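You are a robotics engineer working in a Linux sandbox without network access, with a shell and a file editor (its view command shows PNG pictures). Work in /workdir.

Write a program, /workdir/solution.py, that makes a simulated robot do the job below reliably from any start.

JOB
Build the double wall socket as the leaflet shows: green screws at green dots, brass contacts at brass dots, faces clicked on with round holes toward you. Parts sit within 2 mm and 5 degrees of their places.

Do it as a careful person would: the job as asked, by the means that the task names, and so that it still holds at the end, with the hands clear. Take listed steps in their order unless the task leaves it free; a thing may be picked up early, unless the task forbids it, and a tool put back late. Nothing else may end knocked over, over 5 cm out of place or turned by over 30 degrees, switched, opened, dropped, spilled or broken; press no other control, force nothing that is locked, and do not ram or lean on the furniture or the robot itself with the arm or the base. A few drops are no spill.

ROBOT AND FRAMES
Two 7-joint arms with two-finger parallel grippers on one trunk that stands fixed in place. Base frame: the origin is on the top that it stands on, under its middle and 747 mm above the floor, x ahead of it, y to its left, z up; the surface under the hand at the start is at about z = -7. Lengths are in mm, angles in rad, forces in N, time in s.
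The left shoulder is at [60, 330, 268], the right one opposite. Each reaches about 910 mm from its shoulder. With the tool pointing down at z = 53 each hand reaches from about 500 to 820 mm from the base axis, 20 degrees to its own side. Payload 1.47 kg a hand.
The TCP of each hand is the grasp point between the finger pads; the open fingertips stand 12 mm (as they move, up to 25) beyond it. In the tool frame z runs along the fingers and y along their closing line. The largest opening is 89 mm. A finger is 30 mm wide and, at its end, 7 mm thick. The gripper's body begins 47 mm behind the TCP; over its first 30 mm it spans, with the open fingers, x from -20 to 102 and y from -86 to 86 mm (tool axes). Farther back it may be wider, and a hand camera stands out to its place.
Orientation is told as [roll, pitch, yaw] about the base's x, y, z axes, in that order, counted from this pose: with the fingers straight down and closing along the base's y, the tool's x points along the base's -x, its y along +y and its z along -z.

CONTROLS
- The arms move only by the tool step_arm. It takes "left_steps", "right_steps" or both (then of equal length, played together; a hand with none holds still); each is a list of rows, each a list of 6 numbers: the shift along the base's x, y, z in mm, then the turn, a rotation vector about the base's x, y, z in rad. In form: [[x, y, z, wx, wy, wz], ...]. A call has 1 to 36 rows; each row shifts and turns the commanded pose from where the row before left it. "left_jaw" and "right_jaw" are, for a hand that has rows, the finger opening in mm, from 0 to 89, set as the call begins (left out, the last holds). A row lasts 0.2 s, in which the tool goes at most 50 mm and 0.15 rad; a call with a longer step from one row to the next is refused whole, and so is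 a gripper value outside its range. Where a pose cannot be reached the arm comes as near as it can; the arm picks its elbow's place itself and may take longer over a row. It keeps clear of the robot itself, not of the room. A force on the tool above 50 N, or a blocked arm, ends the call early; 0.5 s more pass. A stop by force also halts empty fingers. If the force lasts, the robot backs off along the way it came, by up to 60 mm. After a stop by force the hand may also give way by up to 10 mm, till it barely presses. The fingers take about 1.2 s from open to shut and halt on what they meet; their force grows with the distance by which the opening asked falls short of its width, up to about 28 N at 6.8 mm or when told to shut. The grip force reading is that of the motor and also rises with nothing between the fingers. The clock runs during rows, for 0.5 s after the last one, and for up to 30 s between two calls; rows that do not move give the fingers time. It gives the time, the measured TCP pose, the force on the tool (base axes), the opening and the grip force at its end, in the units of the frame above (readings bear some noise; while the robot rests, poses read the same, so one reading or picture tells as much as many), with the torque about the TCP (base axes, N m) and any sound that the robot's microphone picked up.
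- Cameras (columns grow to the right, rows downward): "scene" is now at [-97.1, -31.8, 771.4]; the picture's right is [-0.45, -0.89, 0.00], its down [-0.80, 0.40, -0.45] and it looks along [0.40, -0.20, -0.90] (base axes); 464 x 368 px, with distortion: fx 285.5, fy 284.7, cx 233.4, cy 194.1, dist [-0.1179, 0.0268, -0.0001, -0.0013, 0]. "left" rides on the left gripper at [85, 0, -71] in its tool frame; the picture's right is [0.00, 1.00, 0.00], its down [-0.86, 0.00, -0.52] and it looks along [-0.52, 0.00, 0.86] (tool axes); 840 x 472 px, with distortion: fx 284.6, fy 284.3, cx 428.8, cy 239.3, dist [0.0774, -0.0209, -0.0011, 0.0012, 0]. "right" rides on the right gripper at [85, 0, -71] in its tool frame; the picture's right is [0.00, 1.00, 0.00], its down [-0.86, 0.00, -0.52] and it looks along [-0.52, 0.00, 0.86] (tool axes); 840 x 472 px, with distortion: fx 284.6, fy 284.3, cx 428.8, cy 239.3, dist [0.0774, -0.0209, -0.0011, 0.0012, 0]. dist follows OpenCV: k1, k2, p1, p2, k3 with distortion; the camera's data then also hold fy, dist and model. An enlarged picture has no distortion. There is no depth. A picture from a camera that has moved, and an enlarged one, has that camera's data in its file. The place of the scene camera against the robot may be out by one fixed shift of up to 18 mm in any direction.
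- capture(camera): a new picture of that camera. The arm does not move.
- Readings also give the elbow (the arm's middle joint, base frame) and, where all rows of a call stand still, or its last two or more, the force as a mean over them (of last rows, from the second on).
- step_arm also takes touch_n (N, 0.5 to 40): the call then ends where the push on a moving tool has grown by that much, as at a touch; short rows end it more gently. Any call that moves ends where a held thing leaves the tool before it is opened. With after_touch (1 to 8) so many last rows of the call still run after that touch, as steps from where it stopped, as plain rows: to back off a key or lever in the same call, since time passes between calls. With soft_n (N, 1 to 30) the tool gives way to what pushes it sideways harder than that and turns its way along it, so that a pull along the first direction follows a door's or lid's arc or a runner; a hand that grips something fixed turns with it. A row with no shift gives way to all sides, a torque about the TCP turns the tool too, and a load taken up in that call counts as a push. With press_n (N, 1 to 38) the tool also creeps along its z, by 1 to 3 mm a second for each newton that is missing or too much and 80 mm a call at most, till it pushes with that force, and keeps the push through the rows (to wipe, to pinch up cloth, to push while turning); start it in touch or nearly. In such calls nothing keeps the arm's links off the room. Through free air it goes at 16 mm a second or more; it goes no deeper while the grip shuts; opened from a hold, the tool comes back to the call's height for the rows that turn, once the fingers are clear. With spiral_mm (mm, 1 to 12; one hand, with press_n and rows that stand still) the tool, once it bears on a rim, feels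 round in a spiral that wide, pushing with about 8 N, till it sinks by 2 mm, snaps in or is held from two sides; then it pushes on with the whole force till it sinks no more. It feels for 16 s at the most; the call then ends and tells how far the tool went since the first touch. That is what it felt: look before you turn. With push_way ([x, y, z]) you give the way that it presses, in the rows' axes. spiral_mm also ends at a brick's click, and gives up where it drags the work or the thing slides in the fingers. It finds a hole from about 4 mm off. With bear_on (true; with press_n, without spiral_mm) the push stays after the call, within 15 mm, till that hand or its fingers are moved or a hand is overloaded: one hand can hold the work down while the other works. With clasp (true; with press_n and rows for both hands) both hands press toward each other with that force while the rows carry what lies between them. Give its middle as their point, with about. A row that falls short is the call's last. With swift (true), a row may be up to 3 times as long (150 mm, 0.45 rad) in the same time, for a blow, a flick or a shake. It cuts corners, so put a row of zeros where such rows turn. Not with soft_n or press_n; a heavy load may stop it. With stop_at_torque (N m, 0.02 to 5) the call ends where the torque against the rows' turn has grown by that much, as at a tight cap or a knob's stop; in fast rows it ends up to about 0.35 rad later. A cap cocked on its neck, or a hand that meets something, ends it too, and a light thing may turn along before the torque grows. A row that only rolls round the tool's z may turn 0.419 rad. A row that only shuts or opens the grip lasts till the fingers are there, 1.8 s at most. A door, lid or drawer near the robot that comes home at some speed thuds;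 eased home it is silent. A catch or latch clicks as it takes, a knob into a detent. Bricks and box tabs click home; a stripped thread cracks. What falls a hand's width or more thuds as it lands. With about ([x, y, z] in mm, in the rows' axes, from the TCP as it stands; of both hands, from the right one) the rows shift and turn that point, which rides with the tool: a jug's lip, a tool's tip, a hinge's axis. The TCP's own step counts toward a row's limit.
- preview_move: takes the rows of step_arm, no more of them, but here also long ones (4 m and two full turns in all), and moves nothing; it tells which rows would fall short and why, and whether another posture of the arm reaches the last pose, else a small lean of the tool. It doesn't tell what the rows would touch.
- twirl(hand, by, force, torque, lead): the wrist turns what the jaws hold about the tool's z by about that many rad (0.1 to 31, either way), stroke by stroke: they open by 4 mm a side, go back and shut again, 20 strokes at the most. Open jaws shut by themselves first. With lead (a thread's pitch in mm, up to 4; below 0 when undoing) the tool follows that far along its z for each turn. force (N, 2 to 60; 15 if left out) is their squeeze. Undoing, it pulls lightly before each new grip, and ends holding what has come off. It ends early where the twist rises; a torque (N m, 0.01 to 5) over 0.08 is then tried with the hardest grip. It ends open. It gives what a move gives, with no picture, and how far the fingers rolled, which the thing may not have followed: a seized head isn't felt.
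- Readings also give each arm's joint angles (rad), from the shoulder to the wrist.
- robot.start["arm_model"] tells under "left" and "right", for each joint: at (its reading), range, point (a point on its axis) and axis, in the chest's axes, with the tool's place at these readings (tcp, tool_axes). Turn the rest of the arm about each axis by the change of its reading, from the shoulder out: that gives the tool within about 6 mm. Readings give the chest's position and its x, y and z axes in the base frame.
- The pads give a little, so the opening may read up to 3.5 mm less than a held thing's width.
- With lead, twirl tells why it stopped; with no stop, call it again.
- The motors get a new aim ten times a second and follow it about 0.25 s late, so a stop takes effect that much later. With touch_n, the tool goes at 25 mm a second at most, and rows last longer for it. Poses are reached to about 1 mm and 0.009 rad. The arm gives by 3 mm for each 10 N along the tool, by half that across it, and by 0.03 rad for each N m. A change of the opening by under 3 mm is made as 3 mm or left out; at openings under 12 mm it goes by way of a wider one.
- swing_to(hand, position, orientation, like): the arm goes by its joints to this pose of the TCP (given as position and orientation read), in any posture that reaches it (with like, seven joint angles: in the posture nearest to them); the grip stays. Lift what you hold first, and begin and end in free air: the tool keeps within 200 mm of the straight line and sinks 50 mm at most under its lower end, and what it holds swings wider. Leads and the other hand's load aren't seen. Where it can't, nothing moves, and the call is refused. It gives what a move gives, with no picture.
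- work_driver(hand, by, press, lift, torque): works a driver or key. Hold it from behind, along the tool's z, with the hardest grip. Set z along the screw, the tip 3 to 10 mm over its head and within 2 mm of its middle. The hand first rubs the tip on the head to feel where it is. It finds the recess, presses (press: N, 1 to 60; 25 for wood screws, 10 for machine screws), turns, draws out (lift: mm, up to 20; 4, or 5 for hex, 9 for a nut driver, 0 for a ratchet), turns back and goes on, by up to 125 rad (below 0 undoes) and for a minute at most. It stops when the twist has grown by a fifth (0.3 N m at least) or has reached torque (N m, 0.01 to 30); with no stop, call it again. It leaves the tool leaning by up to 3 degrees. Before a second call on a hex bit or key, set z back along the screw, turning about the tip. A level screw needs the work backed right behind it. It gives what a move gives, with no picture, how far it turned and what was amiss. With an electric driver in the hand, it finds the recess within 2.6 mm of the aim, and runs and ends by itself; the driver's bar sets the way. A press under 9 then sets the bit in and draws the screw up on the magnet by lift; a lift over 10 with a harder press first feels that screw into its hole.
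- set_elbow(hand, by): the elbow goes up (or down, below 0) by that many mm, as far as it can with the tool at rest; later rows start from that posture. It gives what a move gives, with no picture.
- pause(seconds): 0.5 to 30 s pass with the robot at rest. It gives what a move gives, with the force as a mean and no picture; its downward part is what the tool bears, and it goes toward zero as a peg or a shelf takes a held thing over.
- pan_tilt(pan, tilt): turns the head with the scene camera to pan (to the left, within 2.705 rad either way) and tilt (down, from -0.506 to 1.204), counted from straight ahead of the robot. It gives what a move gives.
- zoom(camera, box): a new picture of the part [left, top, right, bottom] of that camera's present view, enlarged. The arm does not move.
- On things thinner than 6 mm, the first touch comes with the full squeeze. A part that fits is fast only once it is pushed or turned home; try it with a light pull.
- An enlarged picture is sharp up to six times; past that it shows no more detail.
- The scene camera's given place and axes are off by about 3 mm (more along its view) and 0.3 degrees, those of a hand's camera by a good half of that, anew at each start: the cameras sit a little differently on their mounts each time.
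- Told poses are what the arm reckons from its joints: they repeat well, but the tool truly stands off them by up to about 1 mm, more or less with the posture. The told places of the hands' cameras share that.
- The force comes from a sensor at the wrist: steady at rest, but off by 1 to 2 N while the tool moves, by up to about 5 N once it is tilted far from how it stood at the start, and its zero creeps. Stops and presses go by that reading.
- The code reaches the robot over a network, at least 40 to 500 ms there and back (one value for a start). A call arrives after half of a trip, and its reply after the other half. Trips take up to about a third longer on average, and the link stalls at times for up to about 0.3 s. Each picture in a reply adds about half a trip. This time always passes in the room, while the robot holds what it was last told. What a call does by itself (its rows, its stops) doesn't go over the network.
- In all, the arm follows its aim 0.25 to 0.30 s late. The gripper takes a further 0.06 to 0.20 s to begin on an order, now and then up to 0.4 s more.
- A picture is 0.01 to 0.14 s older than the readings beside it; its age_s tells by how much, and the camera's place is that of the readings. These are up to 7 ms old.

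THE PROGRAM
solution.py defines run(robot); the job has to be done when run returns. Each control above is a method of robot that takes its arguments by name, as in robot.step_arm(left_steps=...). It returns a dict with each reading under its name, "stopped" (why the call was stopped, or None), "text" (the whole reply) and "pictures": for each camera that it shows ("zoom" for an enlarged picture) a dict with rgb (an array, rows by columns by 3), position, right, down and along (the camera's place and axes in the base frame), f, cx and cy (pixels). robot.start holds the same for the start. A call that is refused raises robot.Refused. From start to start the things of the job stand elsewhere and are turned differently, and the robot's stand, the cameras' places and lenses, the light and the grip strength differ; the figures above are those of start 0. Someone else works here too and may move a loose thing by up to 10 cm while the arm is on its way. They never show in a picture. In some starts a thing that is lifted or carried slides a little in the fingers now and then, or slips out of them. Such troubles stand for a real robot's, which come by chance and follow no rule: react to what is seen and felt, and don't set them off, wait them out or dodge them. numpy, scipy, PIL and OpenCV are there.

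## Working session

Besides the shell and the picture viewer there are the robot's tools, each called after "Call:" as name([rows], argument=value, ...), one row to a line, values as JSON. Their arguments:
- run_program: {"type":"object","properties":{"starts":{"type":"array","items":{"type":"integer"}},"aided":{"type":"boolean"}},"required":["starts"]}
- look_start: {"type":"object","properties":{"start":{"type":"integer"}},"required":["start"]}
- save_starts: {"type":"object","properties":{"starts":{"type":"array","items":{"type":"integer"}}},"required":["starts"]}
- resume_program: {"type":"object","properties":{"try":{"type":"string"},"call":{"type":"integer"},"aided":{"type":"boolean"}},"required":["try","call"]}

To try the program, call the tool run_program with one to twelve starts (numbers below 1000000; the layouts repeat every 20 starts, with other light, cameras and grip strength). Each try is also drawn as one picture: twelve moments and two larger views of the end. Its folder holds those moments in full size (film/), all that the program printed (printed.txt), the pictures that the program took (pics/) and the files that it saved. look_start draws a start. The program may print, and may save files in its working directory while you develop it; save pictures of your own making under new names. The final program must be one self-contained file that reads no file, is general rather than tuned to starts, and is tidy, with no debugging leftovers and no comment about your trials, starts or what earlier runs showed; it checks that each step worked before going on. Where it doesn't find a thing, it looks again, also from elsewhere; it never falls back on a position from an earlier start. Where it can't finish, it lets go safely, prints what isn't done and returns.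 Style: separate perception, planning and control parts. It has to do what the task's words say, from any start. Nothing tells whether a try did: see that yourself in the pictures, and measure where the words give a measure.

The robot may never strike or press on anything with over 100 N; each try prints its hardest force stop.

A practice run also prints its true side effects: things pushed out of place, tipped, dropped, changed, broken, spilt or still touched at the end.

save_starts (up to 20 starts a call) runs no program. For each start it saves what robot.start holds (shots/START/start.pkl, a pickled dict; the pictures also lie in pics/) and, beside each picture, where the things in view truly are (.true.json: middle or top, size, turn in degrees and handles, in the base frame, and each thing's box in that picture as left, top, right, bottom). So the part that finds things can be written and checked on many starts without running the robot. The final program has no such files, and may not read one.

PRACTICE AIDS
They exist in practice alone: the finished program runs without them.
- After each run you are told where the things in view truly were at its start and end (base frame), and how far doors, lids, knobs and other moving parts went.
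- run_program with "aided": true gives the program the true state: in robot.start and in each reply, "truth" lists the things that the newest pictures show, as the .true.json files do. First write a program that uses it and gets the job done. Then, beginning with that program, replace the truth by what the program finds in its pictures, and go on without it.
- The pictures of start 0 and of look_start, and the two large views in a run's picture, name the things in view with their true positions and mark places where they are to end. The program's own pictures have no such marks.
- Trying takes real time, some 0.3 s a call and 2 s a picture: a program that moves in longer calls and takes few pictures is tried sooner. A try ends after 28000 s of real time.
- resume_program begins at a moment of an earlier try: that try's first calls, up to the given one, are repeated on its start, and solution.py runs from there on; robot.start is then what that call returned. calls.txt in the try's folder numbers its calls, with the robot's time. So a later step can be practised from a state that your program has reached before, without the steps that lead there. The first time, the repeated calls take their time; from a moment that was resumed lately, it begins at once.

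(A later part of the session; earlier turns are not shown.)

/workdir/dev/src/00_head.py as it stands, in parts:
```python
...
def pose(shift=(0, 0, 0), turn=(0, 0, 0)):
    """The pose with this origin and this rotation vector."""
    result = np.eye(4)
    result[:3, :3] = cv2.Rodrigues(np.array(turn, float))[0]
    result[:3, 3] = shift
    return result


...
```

Call:
run_program(starts=[120,121,122,123,124,125,126,127], aided=true)

```text
start 120: the program ran to its end; ended at 2060 s after 1209 calls; force stops 0; side effects: none; picture: runs/036_start120/film.png
truly, at the start (base frame, mm): socket bracket middle [331.0, -28.0, 1.0], turned -36.0 degrees; socket back middle [435.0, 137.0, -1.0], turned -6.0 degrees; brass contact middle [217.0, -330.0, 6.0], turned -10.0 degrees; tinned contact middle [206.0, -389.0, 6.0], turned -10.0 degrees; socket bracket middle [264.0, 107.0, 1.0], turned -176.0 degrees; socket back middle [112.0, -144.0, -1.0], turned 61.0 degrees; brass contact middle [211.0, -359.0, 6.0], turned -10.0 degrees; tinned contact middle [200.0, -418.0, 6.0], turned -10.0 degrees; wall plate middle [201.0, -551.0, 13.0], turned 47.0 degrees; socket face middle [158.0, -493.0, 0.0], turned 157.0 degrees; socket face middle [447.0, 12.0, 0.0], turned 109.0 degrees; zinc bracket middle [143.0, -639.0, 1.0], turned -79.0 degrees; zinc bracket middle [222.0, -627.0, 1.0], turned 87.0 degrees; leaflet middle [588.0, -275.0, 123.0], turned -101.0 degrees; bare zinc bracket middle [305.0, -819.0, 1.0], turned -7.0 degrees; zinc bracket middle [329.0, -742.0, 1.0], turned 178.0 degrees
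truly, at the end (base frame, mm): socket bracket middle [279.0, -157.0, 13.0], turned -10.0 degrees; socket back middle [279.0, -158.0, 12.0], turned -11.0 degrees; brass contact middle [244.0, -105.0, 1.0], turned -100.0 degrees; tinned contact middle [206.0, -389.0, 6.0], turned -10.0 degrees; socket bracket middle [269.0, -209.0, 13.0], turned -10.0 degrees; socket back middle [270.0, -209.0, 12.0], turned -11.0 degrees; brass contact middle [279.0, -152.0, 17.0], turned -11.0 degrees; tinned contact middle [200.0, -418.0, 6.0], turned -10.0 degrees; wall plate middle [590.0, 120.0, -7.0], turned -56.0 degrees; socket face middle [158.0, -493.0, 0.0], turned 157.0 degrees; socket face middle [447.0, 12.0, 0.0], turned 109.0 degrees; zinc bracket middle [143.0, -639.0, 1.0], turned -79.0 degrees; zinc bracket middle [222.0, -627.0, 1.0], turned 87.0 degrees; zinc bracket middle [329.0, -742.0, 1.0], turned 178.0 degrees; bare zinc bracket middle [305.0, -819.0, 1.0], turned -7.0 degrees; zinc bracket middle [340.0, -602.0, 1.0], turned 19.0 degrees
Stopped: a brass contact could not be built in. Not built in: brass contact, tinned contact, tinned contact, face, face, wall plate.
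calls 1209 views 660 real 2476 cpu 696

start 121: the program ran to its end; ended at 1814 s after 927 calls; force stops 0; side effects: none; picture: runs/036_start121/film.png
truly, at the start (base frame, mm): socket bracket middle [154.0, 151.0, 6.0], turned 34.0 degrees; socket back middle [422.0, -50.0, 4.0], turned 25.0 degrees; tinned contact middle [203.0, -181.0, 11.0], turned -4.0 degrees; socket bracket middle [219.0, 255.0, 6.0], turned 178.0 degrees; socket back middle [459.0, 371.0, 4.0], turned -78.0 degrees; brass contact middle [206.0, -151.0, 11.0], turned -4.0 degrees; tinned contact middle [201.0, -211.0, 11.0], turned -4.0 degrees; wall plate middle [307.0, -186.0, 16.0], turned -85.0 degrees; socket face middle [70.0, -225.0, 5.0], turned 151.0 degrees; socket face middle [440.0, 180.0, 5.0], turned 57.0 degrees; leaflet middle [589.0, 15.0, 128.0], turned -95.0 degrees; zinc bracket middle [365.0, -429.0, 6.0], turned 10.0 degrees
truly, at the end (base frame, mm): socket back middle [248.0, 6.0, 17.0], turned -4.0 degrees; socket bracket middle [248.0, 5.0, 18.0], turned -4.0 degrees; socket back middle [251.0, 58.0, 17.0], turned -4.0 degrees; wall plate middle [249.0, 31.0, 37.0], turned -95.0 degrees; socket face middle [248.0, 6.0, 31.0], turned -4.0 degrees; socket face middle [251.0, 58.0, 31.0], turned -4.0 degrees; zinc bracket middle [336.0, -678.0, 6.0], turned -10.0 degrees; zinc bracket middle [323.0, -852.0, 6.0], turned 170.0 degrees; bare zinc bracket middle [347.0, -598.0, 6.0], turned -1.0 degrees
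The double wall socket is built.
calls 927 views 251 real 1768 cpu 288

start 122: the program ran to its end; ended at 2616 s after 1190 calls; force stops 0; side effects: none; picture: runs/036_start122/film.png
truly, at the start (base frame, mm): socket bracket middle [194.0, 91.0, 1.0], turned -29.0 degrees; socket back middle [429.0, -163.0, -1.0], turned 173.0 degrees; brass contact middle [242.0, -185.0, 6.0], turned -11.0 degrees; tinned contact middle [231.0, -244.0, 6.0], turned -11.0 degrees; socket bracket middle [385.0, 123.0, 1.0], turned 159.0 degrees; socket back middle [430.0, -30.0, -1.0], turned 74.0 degrees; brass contact middle [236.0, -214.0, 6.0], turned -11.0 degrees; tinned contact middle [225.0, -273.0, 6.0], turned -11.0 degrees; wall plate middle [144.0, -171.0, -6.0], turned 74.0 degrees; socket face middle [186.0, -365.0, 0.0], turned -32.0 degrees; socket face middle [172.0, 5.0, 0.0], turned 51.0 degrees; leaflet middle [588.0, -214.0, 123.0], turned -102.0 degrees; zinc bracket middle [361.0, -509.0, 1.0], turned 3.0 degrees; zinc bracket middle [241.0, -501.0, 1.0], turned 71.0 degrees; zinc bracket middle [349.0, -599.0, 1.0], turned 177.0 degrees
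truly, at the end (base frame, mm): socket bracket middle [308.0, -14.0, 13.0], turned -11.0 degrees; socket back middle [297.0, -64.0, 12.0], turned -11.0 degrees; socket bracket middle [297.0, -64.0, 13.0], turned -11.0 degrees; socket back middle [308.0, -14.0, 12.0], turned -11.0 degrees; tinned contact middle [330.0, 91.0, 0.0], turned -101.0 degrees; wall plate middle [292.0, 279.0, -6.0], turned 79.0 degrees; socket face middle [186.0, -365.0, 0.0], turned -32.0 degrees; socket face middle [172.0, 5.0, 0.0], turned 51.0 degrees; zinc bracket middle [303.0, -753.0, 1.0], turned -17.0 degrees; bare zinc bracket middle [323.0, -675.0, 1.0], turned -8.0 degrees; zinc bracket middle [161.0, -490.0, 1.0], turned -95.0 degrees; zinc bracket middle [241.0, -501.0, 1.0], turned 71.0 degrees; zinc bracket middle [349.0, -599.0, 1.0], turned 177.0 degrees
solution.py:2086: UserWarning: Gimbal lock detected. Setting third angle to zero since it is not possible to uniquely determine all angles.
  _log(f'>{name}',*map(_fmt,a));_S['depth']+=1
Stopped: a tinned contact could not be built in. Not built in: tinned contact, tinned contact, face, face, wall plate.
calls 1190 views 312 real 2647 cpu 356

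start 123: the program ran to its end; ended at 1359 s after 761 calls; force stops 0; side effects: none; picture: runs/036_start123/film.png
truly, at the start (base frame, mm): socket bracket middle [275.0, 214.0, 8.0], turned 23.0 degrees; socket back middle [208.0, 402.0, 6.0], turned -105.0 degrees; brass contact middle [299.0, -109.0, 13.0], turned 12.0 degrees; tinned contact middle [311.0, -168.0, 13.0], turned 12.0 degrees; socket bracket middle [239.0, 324.0, 8.0], turned -168.0 degrees; socket back middle [161.0, 117.0, 6.0], turned -73.0 degrees; brass contact middle [305.0, -139.0, 13.0], turned 12.0 degrees; tinned contact middle [317.0, -198.0, 13.0], turned 12.0 degrees; wall plate middle [229.0, -414.0, 21.0], turned 49.0 degrees; socket face middle [141.0, -402.0, 7.0], turned -156.0 degrees; socket face middle [367.0, 458.0, 7.0], turned 92.0 degrees; leaflet middle [522.0, 183.0, 130.0], turned -97.0 degrees; zinc bracket middle [534.0, -362.0, 8.0], turned 26.0 degrees; zinc bracket middle [294.0, -407.0, 8.0], turned 121.0 degrees
truly, at the end (base frame, mm): socket bracket middle [292.0, 74.0, 20.0], turned 11.0 degrees; socket back middle [303.0, 23.0, 19.0], turned 11.0 degrees; brass contact middle [290.0, 46.0, 18.0], turned 12.0 degrees; tinned contact middle [311.0, -168.0, 13.0], turned 12.0 degrees; socket bracket middle [303.0, 23.0, 20.0], turned 12.0 degrees; socket back middle [292.0, 74.0, 19.0], turned 11.0 degrees; brass contact middle [291.0, 80.0, 24.0], turned 11.0 degrees; tinned contact middle [317.0, -198.0, 13.0], turned 12.0 degrees; wall plate middle [380.0, -329.0, 1.0], turned 11.0 degrees; socket face middle [141.0, -402.0, 7.0], turned -156.0 degrees; socket face middle [367.0, 458.0, 7.0], turned 92.0 degrees
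Stopped: a brass contact could not be built in. Not built in: brass contact, tinned contact, tinned contact, face, face, wall plate.
calls 761 views 340 real 1813 cpu 482

start 124: the program ran to its end; ended at 1528 s after 860 calls; force stops 0; side effects: none; picture: runs/036_start124/film.png
truly, at the start (base frame, mm): socket bracket middle [467.0, 386.0, 7.0], turned -14.0 degrees; socket back middle [494.0, 260.0, 5.0], turned -87.0 degrees; brass contact middle [308.0, 145.0, 12.0], turned -14.0 degrees; tinned contact middle [293.0, 87.0, 12.0], turned -14.0 degrees; socket bracket middle [353.0, 449.0, 7.0], turned 143.0 degrees; socket back middle [606.0, 521.0, 5.0], turned 79.0 degrees; brass contact middle [301.0, 116.0, 12.0], turned -14.0 degrees; tinned contact middle [286.0, 58.0, 12.0], turned -14.0 degrees; wall plate middle [189.0, -48.0, 11.0], turned 125.0 degrees; socket face middle [252.0, -58.0, 6.0], turned 89.0 degrees; leaflet middle [667.0, 210.0, 129.0], turned -101.0 degrees; zinc bracket middle [410.0, -185.0, 7.0], turned 0.0 degrees; zinc bracket middle [290.0, -170.0, 7.0], turned 68.0 degrees; zinc bracket middle [211.0, -155.0, 7.0], turned -98.0 degrees; zinc bracket middle [392.0, -274.0, 7.0], turned 174.0 degrees
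truly, at the end (base frame, mm): socket bracket middle [369.0, 263.0, 19.0], turned -15.0 degrees; socket back middle [369.0, 262.0, 18.0], turned -14.0 degrees; brass contact middle [383.0, 319.0, 23.0], turned -14.0 degrees; tinned contact middle [380.0, 308.0, 23.0], turned -14.0 degrees; socket bracket middle [382.0, 313.0, 19.0], turned -14.0 degrees; socket back middle [382.0, 314.0, 18.0], turned -14.0 degrees; brass contact middle [370.0, 268.0, 23.0], turned 166.0 degrees; tinned contact middle [367.0, 258.0, 23.0], turned -14.0 degrees; wall plate middle [374.0, 288.0, 38.0], turned -104.0 degrees; socket face middle [382.0, 314.0, 33.0], turned -14.0 degrees; socket face middle [369.0, 262.0, 33.0], turned -14.0 degrees; zinc bracket middle [133.0, -785.0, 7.0], turned -112.0 degrees; bare zinc bracket middle [260.0, -751.0, 7.0], turned 157.0 degrees; zinc bracket middle [285.0, -674.0, 7.0], turned -24.0 degrees; zinc bracket middle [295.0, -594.0, 7.0], turned 160.0 degrees
The double wall socket is built.
calls 860 views 223 real 1411 cpu 189

start 125: the program ran to its end; ended at 2640 s after 1386 calls; force stops 0; side effects: none; picture: runs/036_start125/film.png
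truly, at the start (base frame, mm): socket bracket middle [199.0, 177.0, 0.0], turned 43.0 degrees; socket back middle [382.0, 123.0, -2.0], turned -11.0 degrees; brass contact middle [249.0, -113.0, 5.0], turned 4.0 degrees; tinned contact middle [253.0, -173.0, 5.0], turned 4.0 degrees; socket bracket middle [331.0, 313.0, 0.0], turned 149.0 degrees; socket back middle [455.0, -25.0, -2.0], turned -71.0 degrees; brass contact middle [251.0, -143.0, 5.0], turned 4.0 degrees; tinned contact middle [256.0, -203.0, 5.0], turned 4.0 degrees; wall plate middle [388.0, -286.0, 2.0], turned -129.0 degrees; socket face middle [210.0, -299.0, -1.0], turned -119.0 degrees; socket face middle [503.0, 368.0, -1.0], turned 10.0 degrees; leaflet middle [596.0, 67.0, 123.0], turned -86.0 degrees; zinc bracket middle [474.0, -374.0, 0.0], turned 11.0 degrees; zinc bracket middle [354.0, -383.0, 0.0], turned 79.0 degrees; zinc bracket middle [251.0, -429.0, 0.0], turned -80.0 degrees; zinc bracket middle [461.0, -484.0, 0.0], turned -168.0 degrees
truly, at the end (base frame, mm): socket bracket middle [266.0, 70.0, 12.0], turned 4.0 degrees; socket back middle [266.0, 69.0, 12.0], turned 4.0 degrees; brass contact middle [269.0, 23.0, 17.0], turned 4.0 degrees; tinned contact middle [269.0, 13.0, 17.0], turned 4.0 degrees; socket bracket middle [269.0, 18.0, 12.0], turned 4.0 degrees; socket back middle [270.0, 18.0, 12.0], turned 4.0 degrees; brass contact middle [266.0, 75.0, 17.0], turned 4.0 degrees; tinned contact middle [266.0, 64.0, 17.0], turned 4.0 degrees; wall plate middle [388.0, -286.0, 2.0], turned -129.0 degrees; socket face middle [266.0, 69.0, 26.0], turned 4.0 degrees; socket face middle [289.0, 341.0, -1.0], turned 140.0 degrees
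Stopped: a face could not be built in. Not built in: face, wall plate.
calls 1386 views 599 real 2849 cpu 843

start 126: the program ran to its end; ended at 899 s after 506 calls; force stops 0; side effects: none; picture: runs/036_start126/film.png
truly, at the start (base frame, mm): socket bracket middle [209.0, 87.0, 3.0], turned 13.0 degrees; socket back middle [397.0, 279.0, 0.0], turned -27.0 degrees; brass contact middle [302.0, -248.0, 7.0], turned 3.0 degrees; tinned contact middle [305.0, -308.0, 7.0], turned 3.0 degrees; socket bracket middle [376.0, 77.0, 3.0], turned -162.0 degrees; socket back middle [400.0, 166.0, 0.0], turned -59.0 degrees; brass contact middle [304.0, -278.0, 7.0], turned 3.0 degrees; tinned contact middle [307.0, -338.0, 7.0], turned 3.0 degrees; wall plate middle [463.0, -216.0, 5.0], turned -144.0 degrees; socket face middle [317.0, -390.0, 2.0], turned 26.0 degrees; socket face middle [149.0, 231.0, 2.0], turned -133.0 degrees; zinc bracket middle [497.0, -534.0, 3.0], turned 17.0 degrees; zinc bracket middle [378.0, -555.0, 3.0], turned 85.0 degrees; leaflet middle [653.0, -69.0, 125.0], turned -86.0 degrees; zinc bracket middle [507.0, -623.0, 3.0], turned -169.0 degrees; zinc bracket middle [299.0, -564.0, 3.0], turned -81.0 degrees
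truly, at the end (base frame, mm): socket bracket middle [325.0, -118.0, 15.0], turned 3.0 degrees; socket back middle [325.0, -118.0, 14.0], turned 3.0 degrees; brass contact middle [322.0, -61.0, 19.0], turned 3.0 degrees; tinned contact middle [325.0, -124.0, 19.0], turned 4.0 degrees; socket bracket middle [323.0, -66.0, 15.0], turned 3.0 degrees; socket back middle [323.0, -66.0, 14.0], turned 3.0 degrees; brass contact middle [325.0, -113.0, 19.0], turned 3.0 degrees; tinned contact middle [324.0, -71.0, 19.0], turned 3.0 degrees; wall plate middle [323.0, -92.0, 34.0], turned -87.0 degrees; socket face middle [323.0, -66.0, 28.0], turned 3.0 degrees; socket face middle [325.0, -118.0, 28.0], turned 3.0 degrees; zinc bracket middle [299.0, -564.0, 3.0], turned -81.0 degrees
The double wall socket is built.
calls 506 views 127 real 806 cpu 106

start 127: the program ran to its end; ended at 1390 s after 681 calls; force stops 0; side effects: none; picture: runs/036_start127/film.png
truly, at the start (base frame, mm): socket bracket middle [229.0, 111.0, 4.0], turned 25.0 degrees; socket back middle [445.0, -130.0, 2.0], turned 178.0 degrees; brass contact middle [264.0, -180.0, 9.0], turned -8.0 degrees; tinned contact middle [255.0, -239.0, 9.0], turned -8.0 degrees; socket bracket middle [220.0, 190.0, 4.0], turned 173.0 degrees; socket back middle [485.0, 177.0, 2.0], turned 135.0 degrees; brass contact middle [259.0, -210.0, 9.0], turned -8.0 degrees; tinned contact middle [251.0, -269.0, 9.0], turned -8.0 degrees; wall plate middle [275.0, -415.0, 13.0], turned -158.0 degrees; socket face middle [252.0, -336.0, 3.0], turned -20.0 degrees; socket face middle [457.0, -20.0, 3.0], turned -140.0 degrees; zinc bracket middle [344.0, -506.0, 4.0], turned -11.0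 degrees; zinc bracket middle [229.0, -468.0, 4.0], turned 57.0 degrees; zinc bracket middle [391.0, -588.0, 4.0], turned 180.0 degrees; leaflet middle [616.0, -102.0, 127.0], turned -100.0 degrees; bare zinc bracket middle [370.0, -665.0, 4.0], turned -5.0 degrees
truly, at the end (base frame, mm): socket bracket middle [312.0, -57.0, 16.0], turned -8.0 degrees; socket back middle [319.0, -5.0, 16.0], turned -8.0 degrees; brass contact middle [312.0, -51.0, 21.0], turned -8.0 degrees; tinned contact middle [319.0, -11.0, 21.0], turned -8.0 degrees; socket bracket middle [320.0, -6.0, 16.0], turned -8.0 degrees; socket back middle [311.0, -56.0, 16.0], turned -9.0 degrees; brass contact middle [321.0, 0.0, 21.0], turned -8.0 degrees; tinned contact middle [310.0, -62.0, 21.0], turned -9.0 degrees; wall plate middle [315.0, -31.0, 35.0], turned 81.0 degrees; socket face middle [311.0, -56.0, 30.0], turned -9.0 degrees; socket face middle [319.0, -5.0, 30.0], turned -8.0 degrees; zinc bracket middle [353.0, -744.0, 4.0], turned -14.0 degrees; bare zinc bracket middle [370.0, -665.0, 4.0], turned -5.0 degrees
The double wall socket is built.
calls 681 views 201 real 1269 cpu 198
```

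```bash
cd /workdir/dev; cat > ls.sh <<'EOF'
#!/bin/bash
# one line per take / slip / setback: ls.sh run [tail count]
grep -E "SLIP|>take|!take|>install|!install|<survey|>recover|!insert|!lay_down|<misfit the|!misfit|!stage there|REFUSED" /workdir/runs/*$1/log.txt | grep -v "test drop" | sed -E 's/\.[0-9]+//g; s/  +/ /g; s/, /,/g; s/the commanded pose.*//; s/leaflets.*//; s/ contact//g' | cut -c1-${W:-170} | tail -${2:-1000}
EOF
chmod +x ls.sh; for r in 120 121 122 123 124 125 126 127; do echo -n "$r slips $(grep -c 'SLIP\|STOP.*left the tool' /workdir/runs/036_start$r/log.txt); "; done; echo; for r in 120 123 125; do echo == $r; ./ls.sh 036_start$r | grep -v "survey\|recover" | tail -9; ./ls.sh 036_start$r 3; done; echo == 122; ./ls.sh 036_start122 16
```

```text
120 slips 9; 121 slips 9; 122 slips 9; 123 slips 4; 124 slips 14; 125 slips 10; 126 slips 5; 127 slips 9; 
== 120
 885 1638 v398 !take a brass is no longer where it was
 937 1684 v442 !stage there is no way to take a brass
 988 1744 v486 !stage there is no way to take a brass
1039 1797 v530 !stage there is no way to take a brass
1089 1856 v573 !stage there is no way to take a brass
1140 1919 v616 >take right brass@[471,10,37,168,2,-72] tool[451,3,44,-6,63,-167] w48 o60 c5 ->[341,98,-7,90,0,-10]
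1152 1982 v617 !take a brass is no longer where it was
1203 2031 v659 !stage there is no way to take a brass
1203 2031 v659 !install a brass could not be built in
1153 1984 v617 >recover brass [439 9 -2]
1203 2031 v659 !stage there is no way to take a brass
1203 2031 v659 !install a brass could not be built in
== 123
 654 1144 v277 !stage there is no way to take a brass
 691 1201 v306 >take right brass@[401,68,44,155,0,82] tool[385,70,54,-0,-15,-7] w48 o60 c9 ->[220,160,15,180,0,-168]
 695 1218 v307 !take a brass lies otherwise than planned for
 696 1220 v307 >take left brass@[386,65,42,164,0,82] tool[383,65,51,15,0,-97] w4 o16 c8 ->[190,-130,15,180,0,56]
 707 1254 v308 !take a brass lies otherwise than planned for
 708 1256 v308 >take left brass@[395,73,55,160,-0,82] tool[391,74,65,-19,0,82] w4 o16 c9 ->[190,-130,15,180,0,56]
 717 1282 v309 !take the fingers have missed a brass
 756 1337 v339 !stage there is no way to take a brass
 756 1337 v339 !install a brass could not be built in
 719 1285 v309 >recover brass [421 52 4. ]
 756 1337 v339 !stage there is no way to take a brass
 756 1337 v339 !install a brass could not be built in
== 125
1247 2377 v524 >take right face@[469,225,41,-132,1,92] tool[448,231,49,43,-10,-96] w18 o28 c7 ->[273,253,7,-90,0,-40]
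1257 2418 v524 !take the right hand finds no way to a face
1258 2420 v524 >take left face@[469,225,41,-132,1,92] tool[448,215,50,-45,-18,111] w18 o28 c8 ->[283,196,7,-90,0,-130]
1270 2451 v525 !take a face is no longer where it was
1324 2502 v568 !stage there is no way to take a face
1357 2541 v595 >take right face@[129,119,9,-179,-0,107] tool[123,118,21,0,0,17] w63 o73 c10 ->[274,323,10,-114,-0,-40]
1375 2613 v597 >take right face@[274,323,9,-114,-0,-41] tool[281,332,14,0,0,-131] w63 o73 c2 ->[280,390,7,-90,0,4]
1381 2626 v598 !take a face is no longer where it was
1381 2626 v598 !install a face could not be built in
1375 2613 v597 >take right face@[274,323,9,-114,-0,-41] tool[281,332,14,0,0,-131] w63 o73 c2 ->[280,390,7,-90,0,4]
1381 2626 v598 !take a face is no longer where it was
1381 2626 v598 !install a face could not be built in
== 122
 675 1540 v239 >take right tinned@[250,109,-10,-0,0,-56] tool[250,109,26,-0,0,-56] w4 o16 c-1 ->[305,-19,8,-0,-0,-11]
 734 1653 v248 !insert the tinned doesn't go into its seat
 743 1678 v249 >take left tinned@[329,90,-9,-0,0,-100] tool[329,89,27,-0,0,-100] w4 o16 c-1 ->[307,-18,8,0,0,-11]
 809 1816 v258 !insert the tinned doesn't go into its seat
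 817 1835 v259 >take left tinned@[319,89,-8,0,-0,78] tool[319,89,28,0,-0,78] w4 o16 c-0 ->[306,-19,7,0,0,-11]
 876 1946 v268 !insert the tinned doesn't go into its seat
 884 1966 v269 >take right tinned@[319,89,-9,0,0,-101] tool[319,89,27,0,0,-101] w4 o16 c4 ->[307,-19,8,0,0,-11]
 948 2100 v278 !insert the tinned doesn't go into its seat
 957 2125 v279 >take right tinned@[329,90,-9,0,-0,-101] tool[329,90,27,-0,0,78] w4 o16 c4 ->[307,-18,8,0,0,-11]
1015 2235 v288 !insert the tinned doesn't go into its seat
1024 2256 v289 >take left tinned@[329,90,-8,-0,0,-101] tool[329,89,19,-0,15,-101] w4 o16 c0 ->[330,90,-8,0,0,-101]
1043 2312 v291 >take left tinned@[329,90,-8,-0,-0,-101] tool[329,90,27,-0,-0,-101] w4 o16 c-1 ->[307,-18,8,0,-0,-11]
1103 2427 v300 !insert the tinned doesn't go into its seat
1111 2447 v301 >take right tinned@[320,89,-8,-0,-0,-101] tool[320,89,27,0,0,78] w4 o16 c-1 ->[307,-19,7,0,0,-11]
1177 2580 v310 !insert the tinned doesn't go into its seat
1177 2580 v310 !install a tinned could not be built in
```

```bash
cd /workdir/dev; ls; wc -l src/*; cat build.py; cat x_log.py; cat x_slip.py; ls /workdir
```

```text
base.py
build.py
dims.py
e.py
ed.py
ends.py
fake.py
fing.py
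hunt.pkl
hunt.py
hunt2.pkl
hunt2.py
ins.py
kin.py
lay.py
lg.sh
lib.py
list.py
lq.sh
ls.sh
mc.py
mc1.txt
mc2.txt
metro_fixed.pkl
mont.py
plan_all.py
plan_t.py
pr.pkl
pr.py
pr2.pkl
pr2.py
pr3.py
pr4.py
pr5.py
pr6.py
rect.py
src
src_029
src_035
sup.py
t.py
t1.py
t_dims.py
t_find.py
t_held.py
t_tone.py
x_collect.py
x_drop.py
x_log.py
x_probe.py
x_probe2.py
x_slip.py
xb.py
zb.py
zst.py
   206 src/00_head.py
   173 src/10_models.py
   179 src/20_fit.py
   402 src/30_find.py
   219 src/40_plan.py
   222 src/50_grasp.py
   218 src/60_control.py
   445 src/70_job.py
  2064 total
"""usage: build.py [extra files...]  -> /workdir/solution.py = src/*.py + extras"""
import glob,sys
s=''.join(open(f).read() for f in sorted(glob.glob('/workdir/dev/src/*.py'))).rstrip()+'\n'
for f in sys.argv[1:]: s+='\n\n'+open(f).read()
open('/workdir/solution.py','w').write(s)
# ---- development logging (not part of the final program)
import pickle,time,traceback,sys
np.set_printoptions(precision=2,suppress=True,linewidth=200)
_T={};_L=None;_S={'t':0,'n':0,'v':0,'depth':0,'truth':[]};_views=[]
def _six(T): return np.r_[origin(T),np.degrees(Rotation.from_matrix(T[:3,:3]).as_euler('xyz'))].round(2).tolist()
def _log(*a):
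    print(f"{_S['n']:4d} {_S['t']:6.1f} v{_S['v']-1:<3d}"+' '*_S['depth'],*a,file=_L,flush=True)
def _fmt(x):
    if isinstance(x,np.ndarray): return str(_six(x) if x.shape==(4,4) else x.round(1) if x.size<8 else x.shape)
    if isinstance(x,Thing): return f'{x.kind.name}@{_six(x.pose)}'
    if isinstance(x,Kind): return x.name
    if isinstance(x,Step): return f'{x.kind.name}{x.seat}'
    if isinstance(x,Move): return f'{x.hand} {_fmt(x.thing)} tool{_six(x.grasp.tool@DOWN)} w{x.grasp.width} o{x.grasp.opening} c{x.cost:.2f} ->{_six(x.targets[0])}'
    if isinstance(x,Fit): return f'fit{_six(x.pose)} s{x.support:.2f} n{x.count}'
    if isinstance(x,(View,list,tuple)): return '.'
    return str(x)
def _wrap(cls,name,after=None):
    f=getattr(cls,name)
    def g(self,*a,**k):
        _log(f'>{name}',*map(_fmt,a));_S['depth']+=1
        try: r=f(self,*a,**k)
        except Setback as e: _log(f'!{name}',e);raise
        finally: _S['depth']-=1
        if r is not None or after: _log(f'<{name}',_fmt(r),after(self,*a) if after else '')
        return r
    setattr(cls,name,g)
for _n in('install','stage','secure'): _wrap(Builder,_n)
for _n in('take','lay_down','insert','let_go','press_on','free_hand'): _wrap(Handler,_n)
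_rel=lambda b,t:_six(inverse(b.jig.pose@pose(t.step.seat if t.step else (0,0,0)))@t.pose)
_wrap(Scout,'misfit',lambda s,t,st:f'{t.kind.name} rel {_six(inverse(s.bench.jig.pose@pose(st.seat))@t.pose)}')
for _n in('search_near','look_round','recover'): _wrap(Scout,_n)
_wrap(Scout,'identify',lambda s,t,*a:_fmt(t))
_wrap(Scout,'confirm',lambda s,t:_fmt(t)+f' table {s.bench.table:.1f}')
_wrap(Scout,'survey',lambda s,*a:f'table {s.bench.table:.1f} missing {[k.name for k in s.bench.missing()]} leaflets {[_six(p)[:2] for p in s.bench.leaflets]}\n'+'\n'.join('        '+_fmt(t) for t in s.bench.things))
_wrap(Scout,'measure_work',lambda s,*a:f'jig {_six(s.bench.jig.pose)} '+' '.join(f'{t.kind.name[:4]}{_rel(s.bench,t)[:2]}' for t in sorted(s.bench.built_in(),key=lambda t:STEPS.index(t.step))))
_wrap(Scout,'measure_grip')
_st=lambda s,*a:f'tool {_six(s.tool@DOWN)} off {origin(s.tool)-origin(s.aim)} F {s.force} o {s.opening}'
for _n in('feel','settle','swing'): _wrap(Arm,_n,_st)
for _n in('travel',): _wrap(Arm,_n)
_ap0=Router.approaches
def _ap(self,goal):
    for p,q in _ap0(self,goal):
        _log('APPROACH',len(p),q);yield p,q
Router.approaches=_ap
_wrap(Arm,'calibrate',lambda s:_six(s.correction))
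_fit0=fit_pose
def fit_pose(view,shape,guess,*a,**k):
    r=_fit0(view,shape,guess,*a,**k)
    _log('  fit',next((q.name for q in KIT if q.shape is shape),'fingers'),_fmt(r),'d',np.round(_six(inverse(guess.pose)@r.pose),1));return r
_lr0=likeness
def likeness(view,kind,fit,bodies,known):
    r=_lr0(view,kind,fit,bodies,known)
    if fit.support>.3: _log('  looks',kind.name,round(r,1),known,f's{fit.support:.2f} n{fit.count}',' '.join(f'{t}:{tone_share(view,t,kind.shape,fit.pose,bodies):.2f}' for t in(kind.tone,kind.proof,'table')),f'mark {mark_evidence(view,kind,fit.pose):.2f}')
    return r
_v0=Arm.view
def _view(self,box=None):
    v=_v0(self,box);_S['v']+=1
    _views.append(dict(hand=self.hand,jpg=cv2.imencode('.jpg',v.rgb.astype(np.uint8),[1,96,cv2.IMWRITE_JPEG_SAMPLING_FACTOR,cv2.IMWRITE_JPEG_SAMPLING_FACTOR_444])[1],camera=v.camera,f=v.focal,c=v.centre,tool=self.tool,opening=self.opening,truth=_S['truth'],table=self.bench.table,leaflets=list(self.bench.leaflets),things=[(t.kind.name,t.pose,STEPS.index(t.step) if t.step else None) for t in self.bench.things]))
    return v
Arm.view=_view
class _Spy:
    def __init__(s,r): s._r=r;s.start=r.start;s.Refused=r.Refused
    def __getattr__(s,n):
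        def f(**k):
            _S['n']+=1;t0=time.time()
            try: r=getattr(s._r,n)(**k)
            except s.Refused as e: _log('REFUSED',n,e);raise
            _T[n]=_T.get(n,0)+time.time()-t0
            _S['t']=r.get('time_s',_S['t']);_S['truth']=r.get('truth',[])
            if r.get('stopped') and 'as was asked' not in r['stopped']: _log('STOP',r['stopped'])
            if r.get('heard'): _log('HEARD',r['heard'])
            if n=='preview_move' and 'short' in r['text']: _log('PREVIEW',r['text'][:300])
            if n=='step_arm' and sys._getframe(2).f_code.co_name=='press':
                h='left' if 'left_steps' in k else 'right';_log('   p',r[h+'_position'],r[h+'_ft_force'])
            return r
        return f
_run0=run
Builder.TRIES=24;Builder.REPEATS=6
def run(robot):
    global _L
    _L=open('log.txt','w');t=time.time();c=time.process_time()
    try: _run0(_Spy(robot))
    except Exception: traceback.print_exc(file=_L);print(traceback.format_exc()[-500:])
    print(f"calls {_S['n']} views {_S['v']} real {time.time()-t:.0f} cpu {time.process_time()-c:.0f}")
    _log(_T)
    pickle.dump(_views,open('views.pkl','wb'))
# ---- stress harness: lets parts fall on their way (development only)
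_H={'on':False,'n':0,'rng':None}
_co0=Handler.carry_over
def _co(self,targets):
    _H['on']=_H['n']<9 and _H['rng'].random()<.42
    try: return _co0(self,targets)
    finally: _H['on']=False
Handler.carry_over=_co
_fo0=Arm.follow
def _fo(self,path,step=35.,turn_step=.14):
    if not _H['on']: return _fo0(self,path,step,turn_step)
    _H['on']=False;_H['n']+=1;r=_H['rng']
    P=[t for a,b in zip([self.aim,*path],path) for t in line(a,b,step,turn_step)];k=r.integers(1,len(P)+1)
    self.step(P[:k]);self.step((P[k:]+P[-1:]*3)[:3],**{self.hand+'_jaw':float(min(89,self.opening+16))});self.wait();self.set_jaw(0)
    _log('SLIP');raise Setback(f'test drop {_H["n"]}')
Arm.follow=_fo
_run1=run
def run(robot):
    _H['rng']=np.random.default_rng(int(abs(robot.start['left_position'][0]*10+robot.start['pictures']['scene']['position'][0]*1000)))
    import builtins;p=builtins.print
    globals()['print']=lambda *a,**k: None if 'file' not in k and str(a[0]).startswith('Setback') else p(*a,**k)
    _run1(robot)
dev
pics
runs
shots
solution.py
start0
view
```

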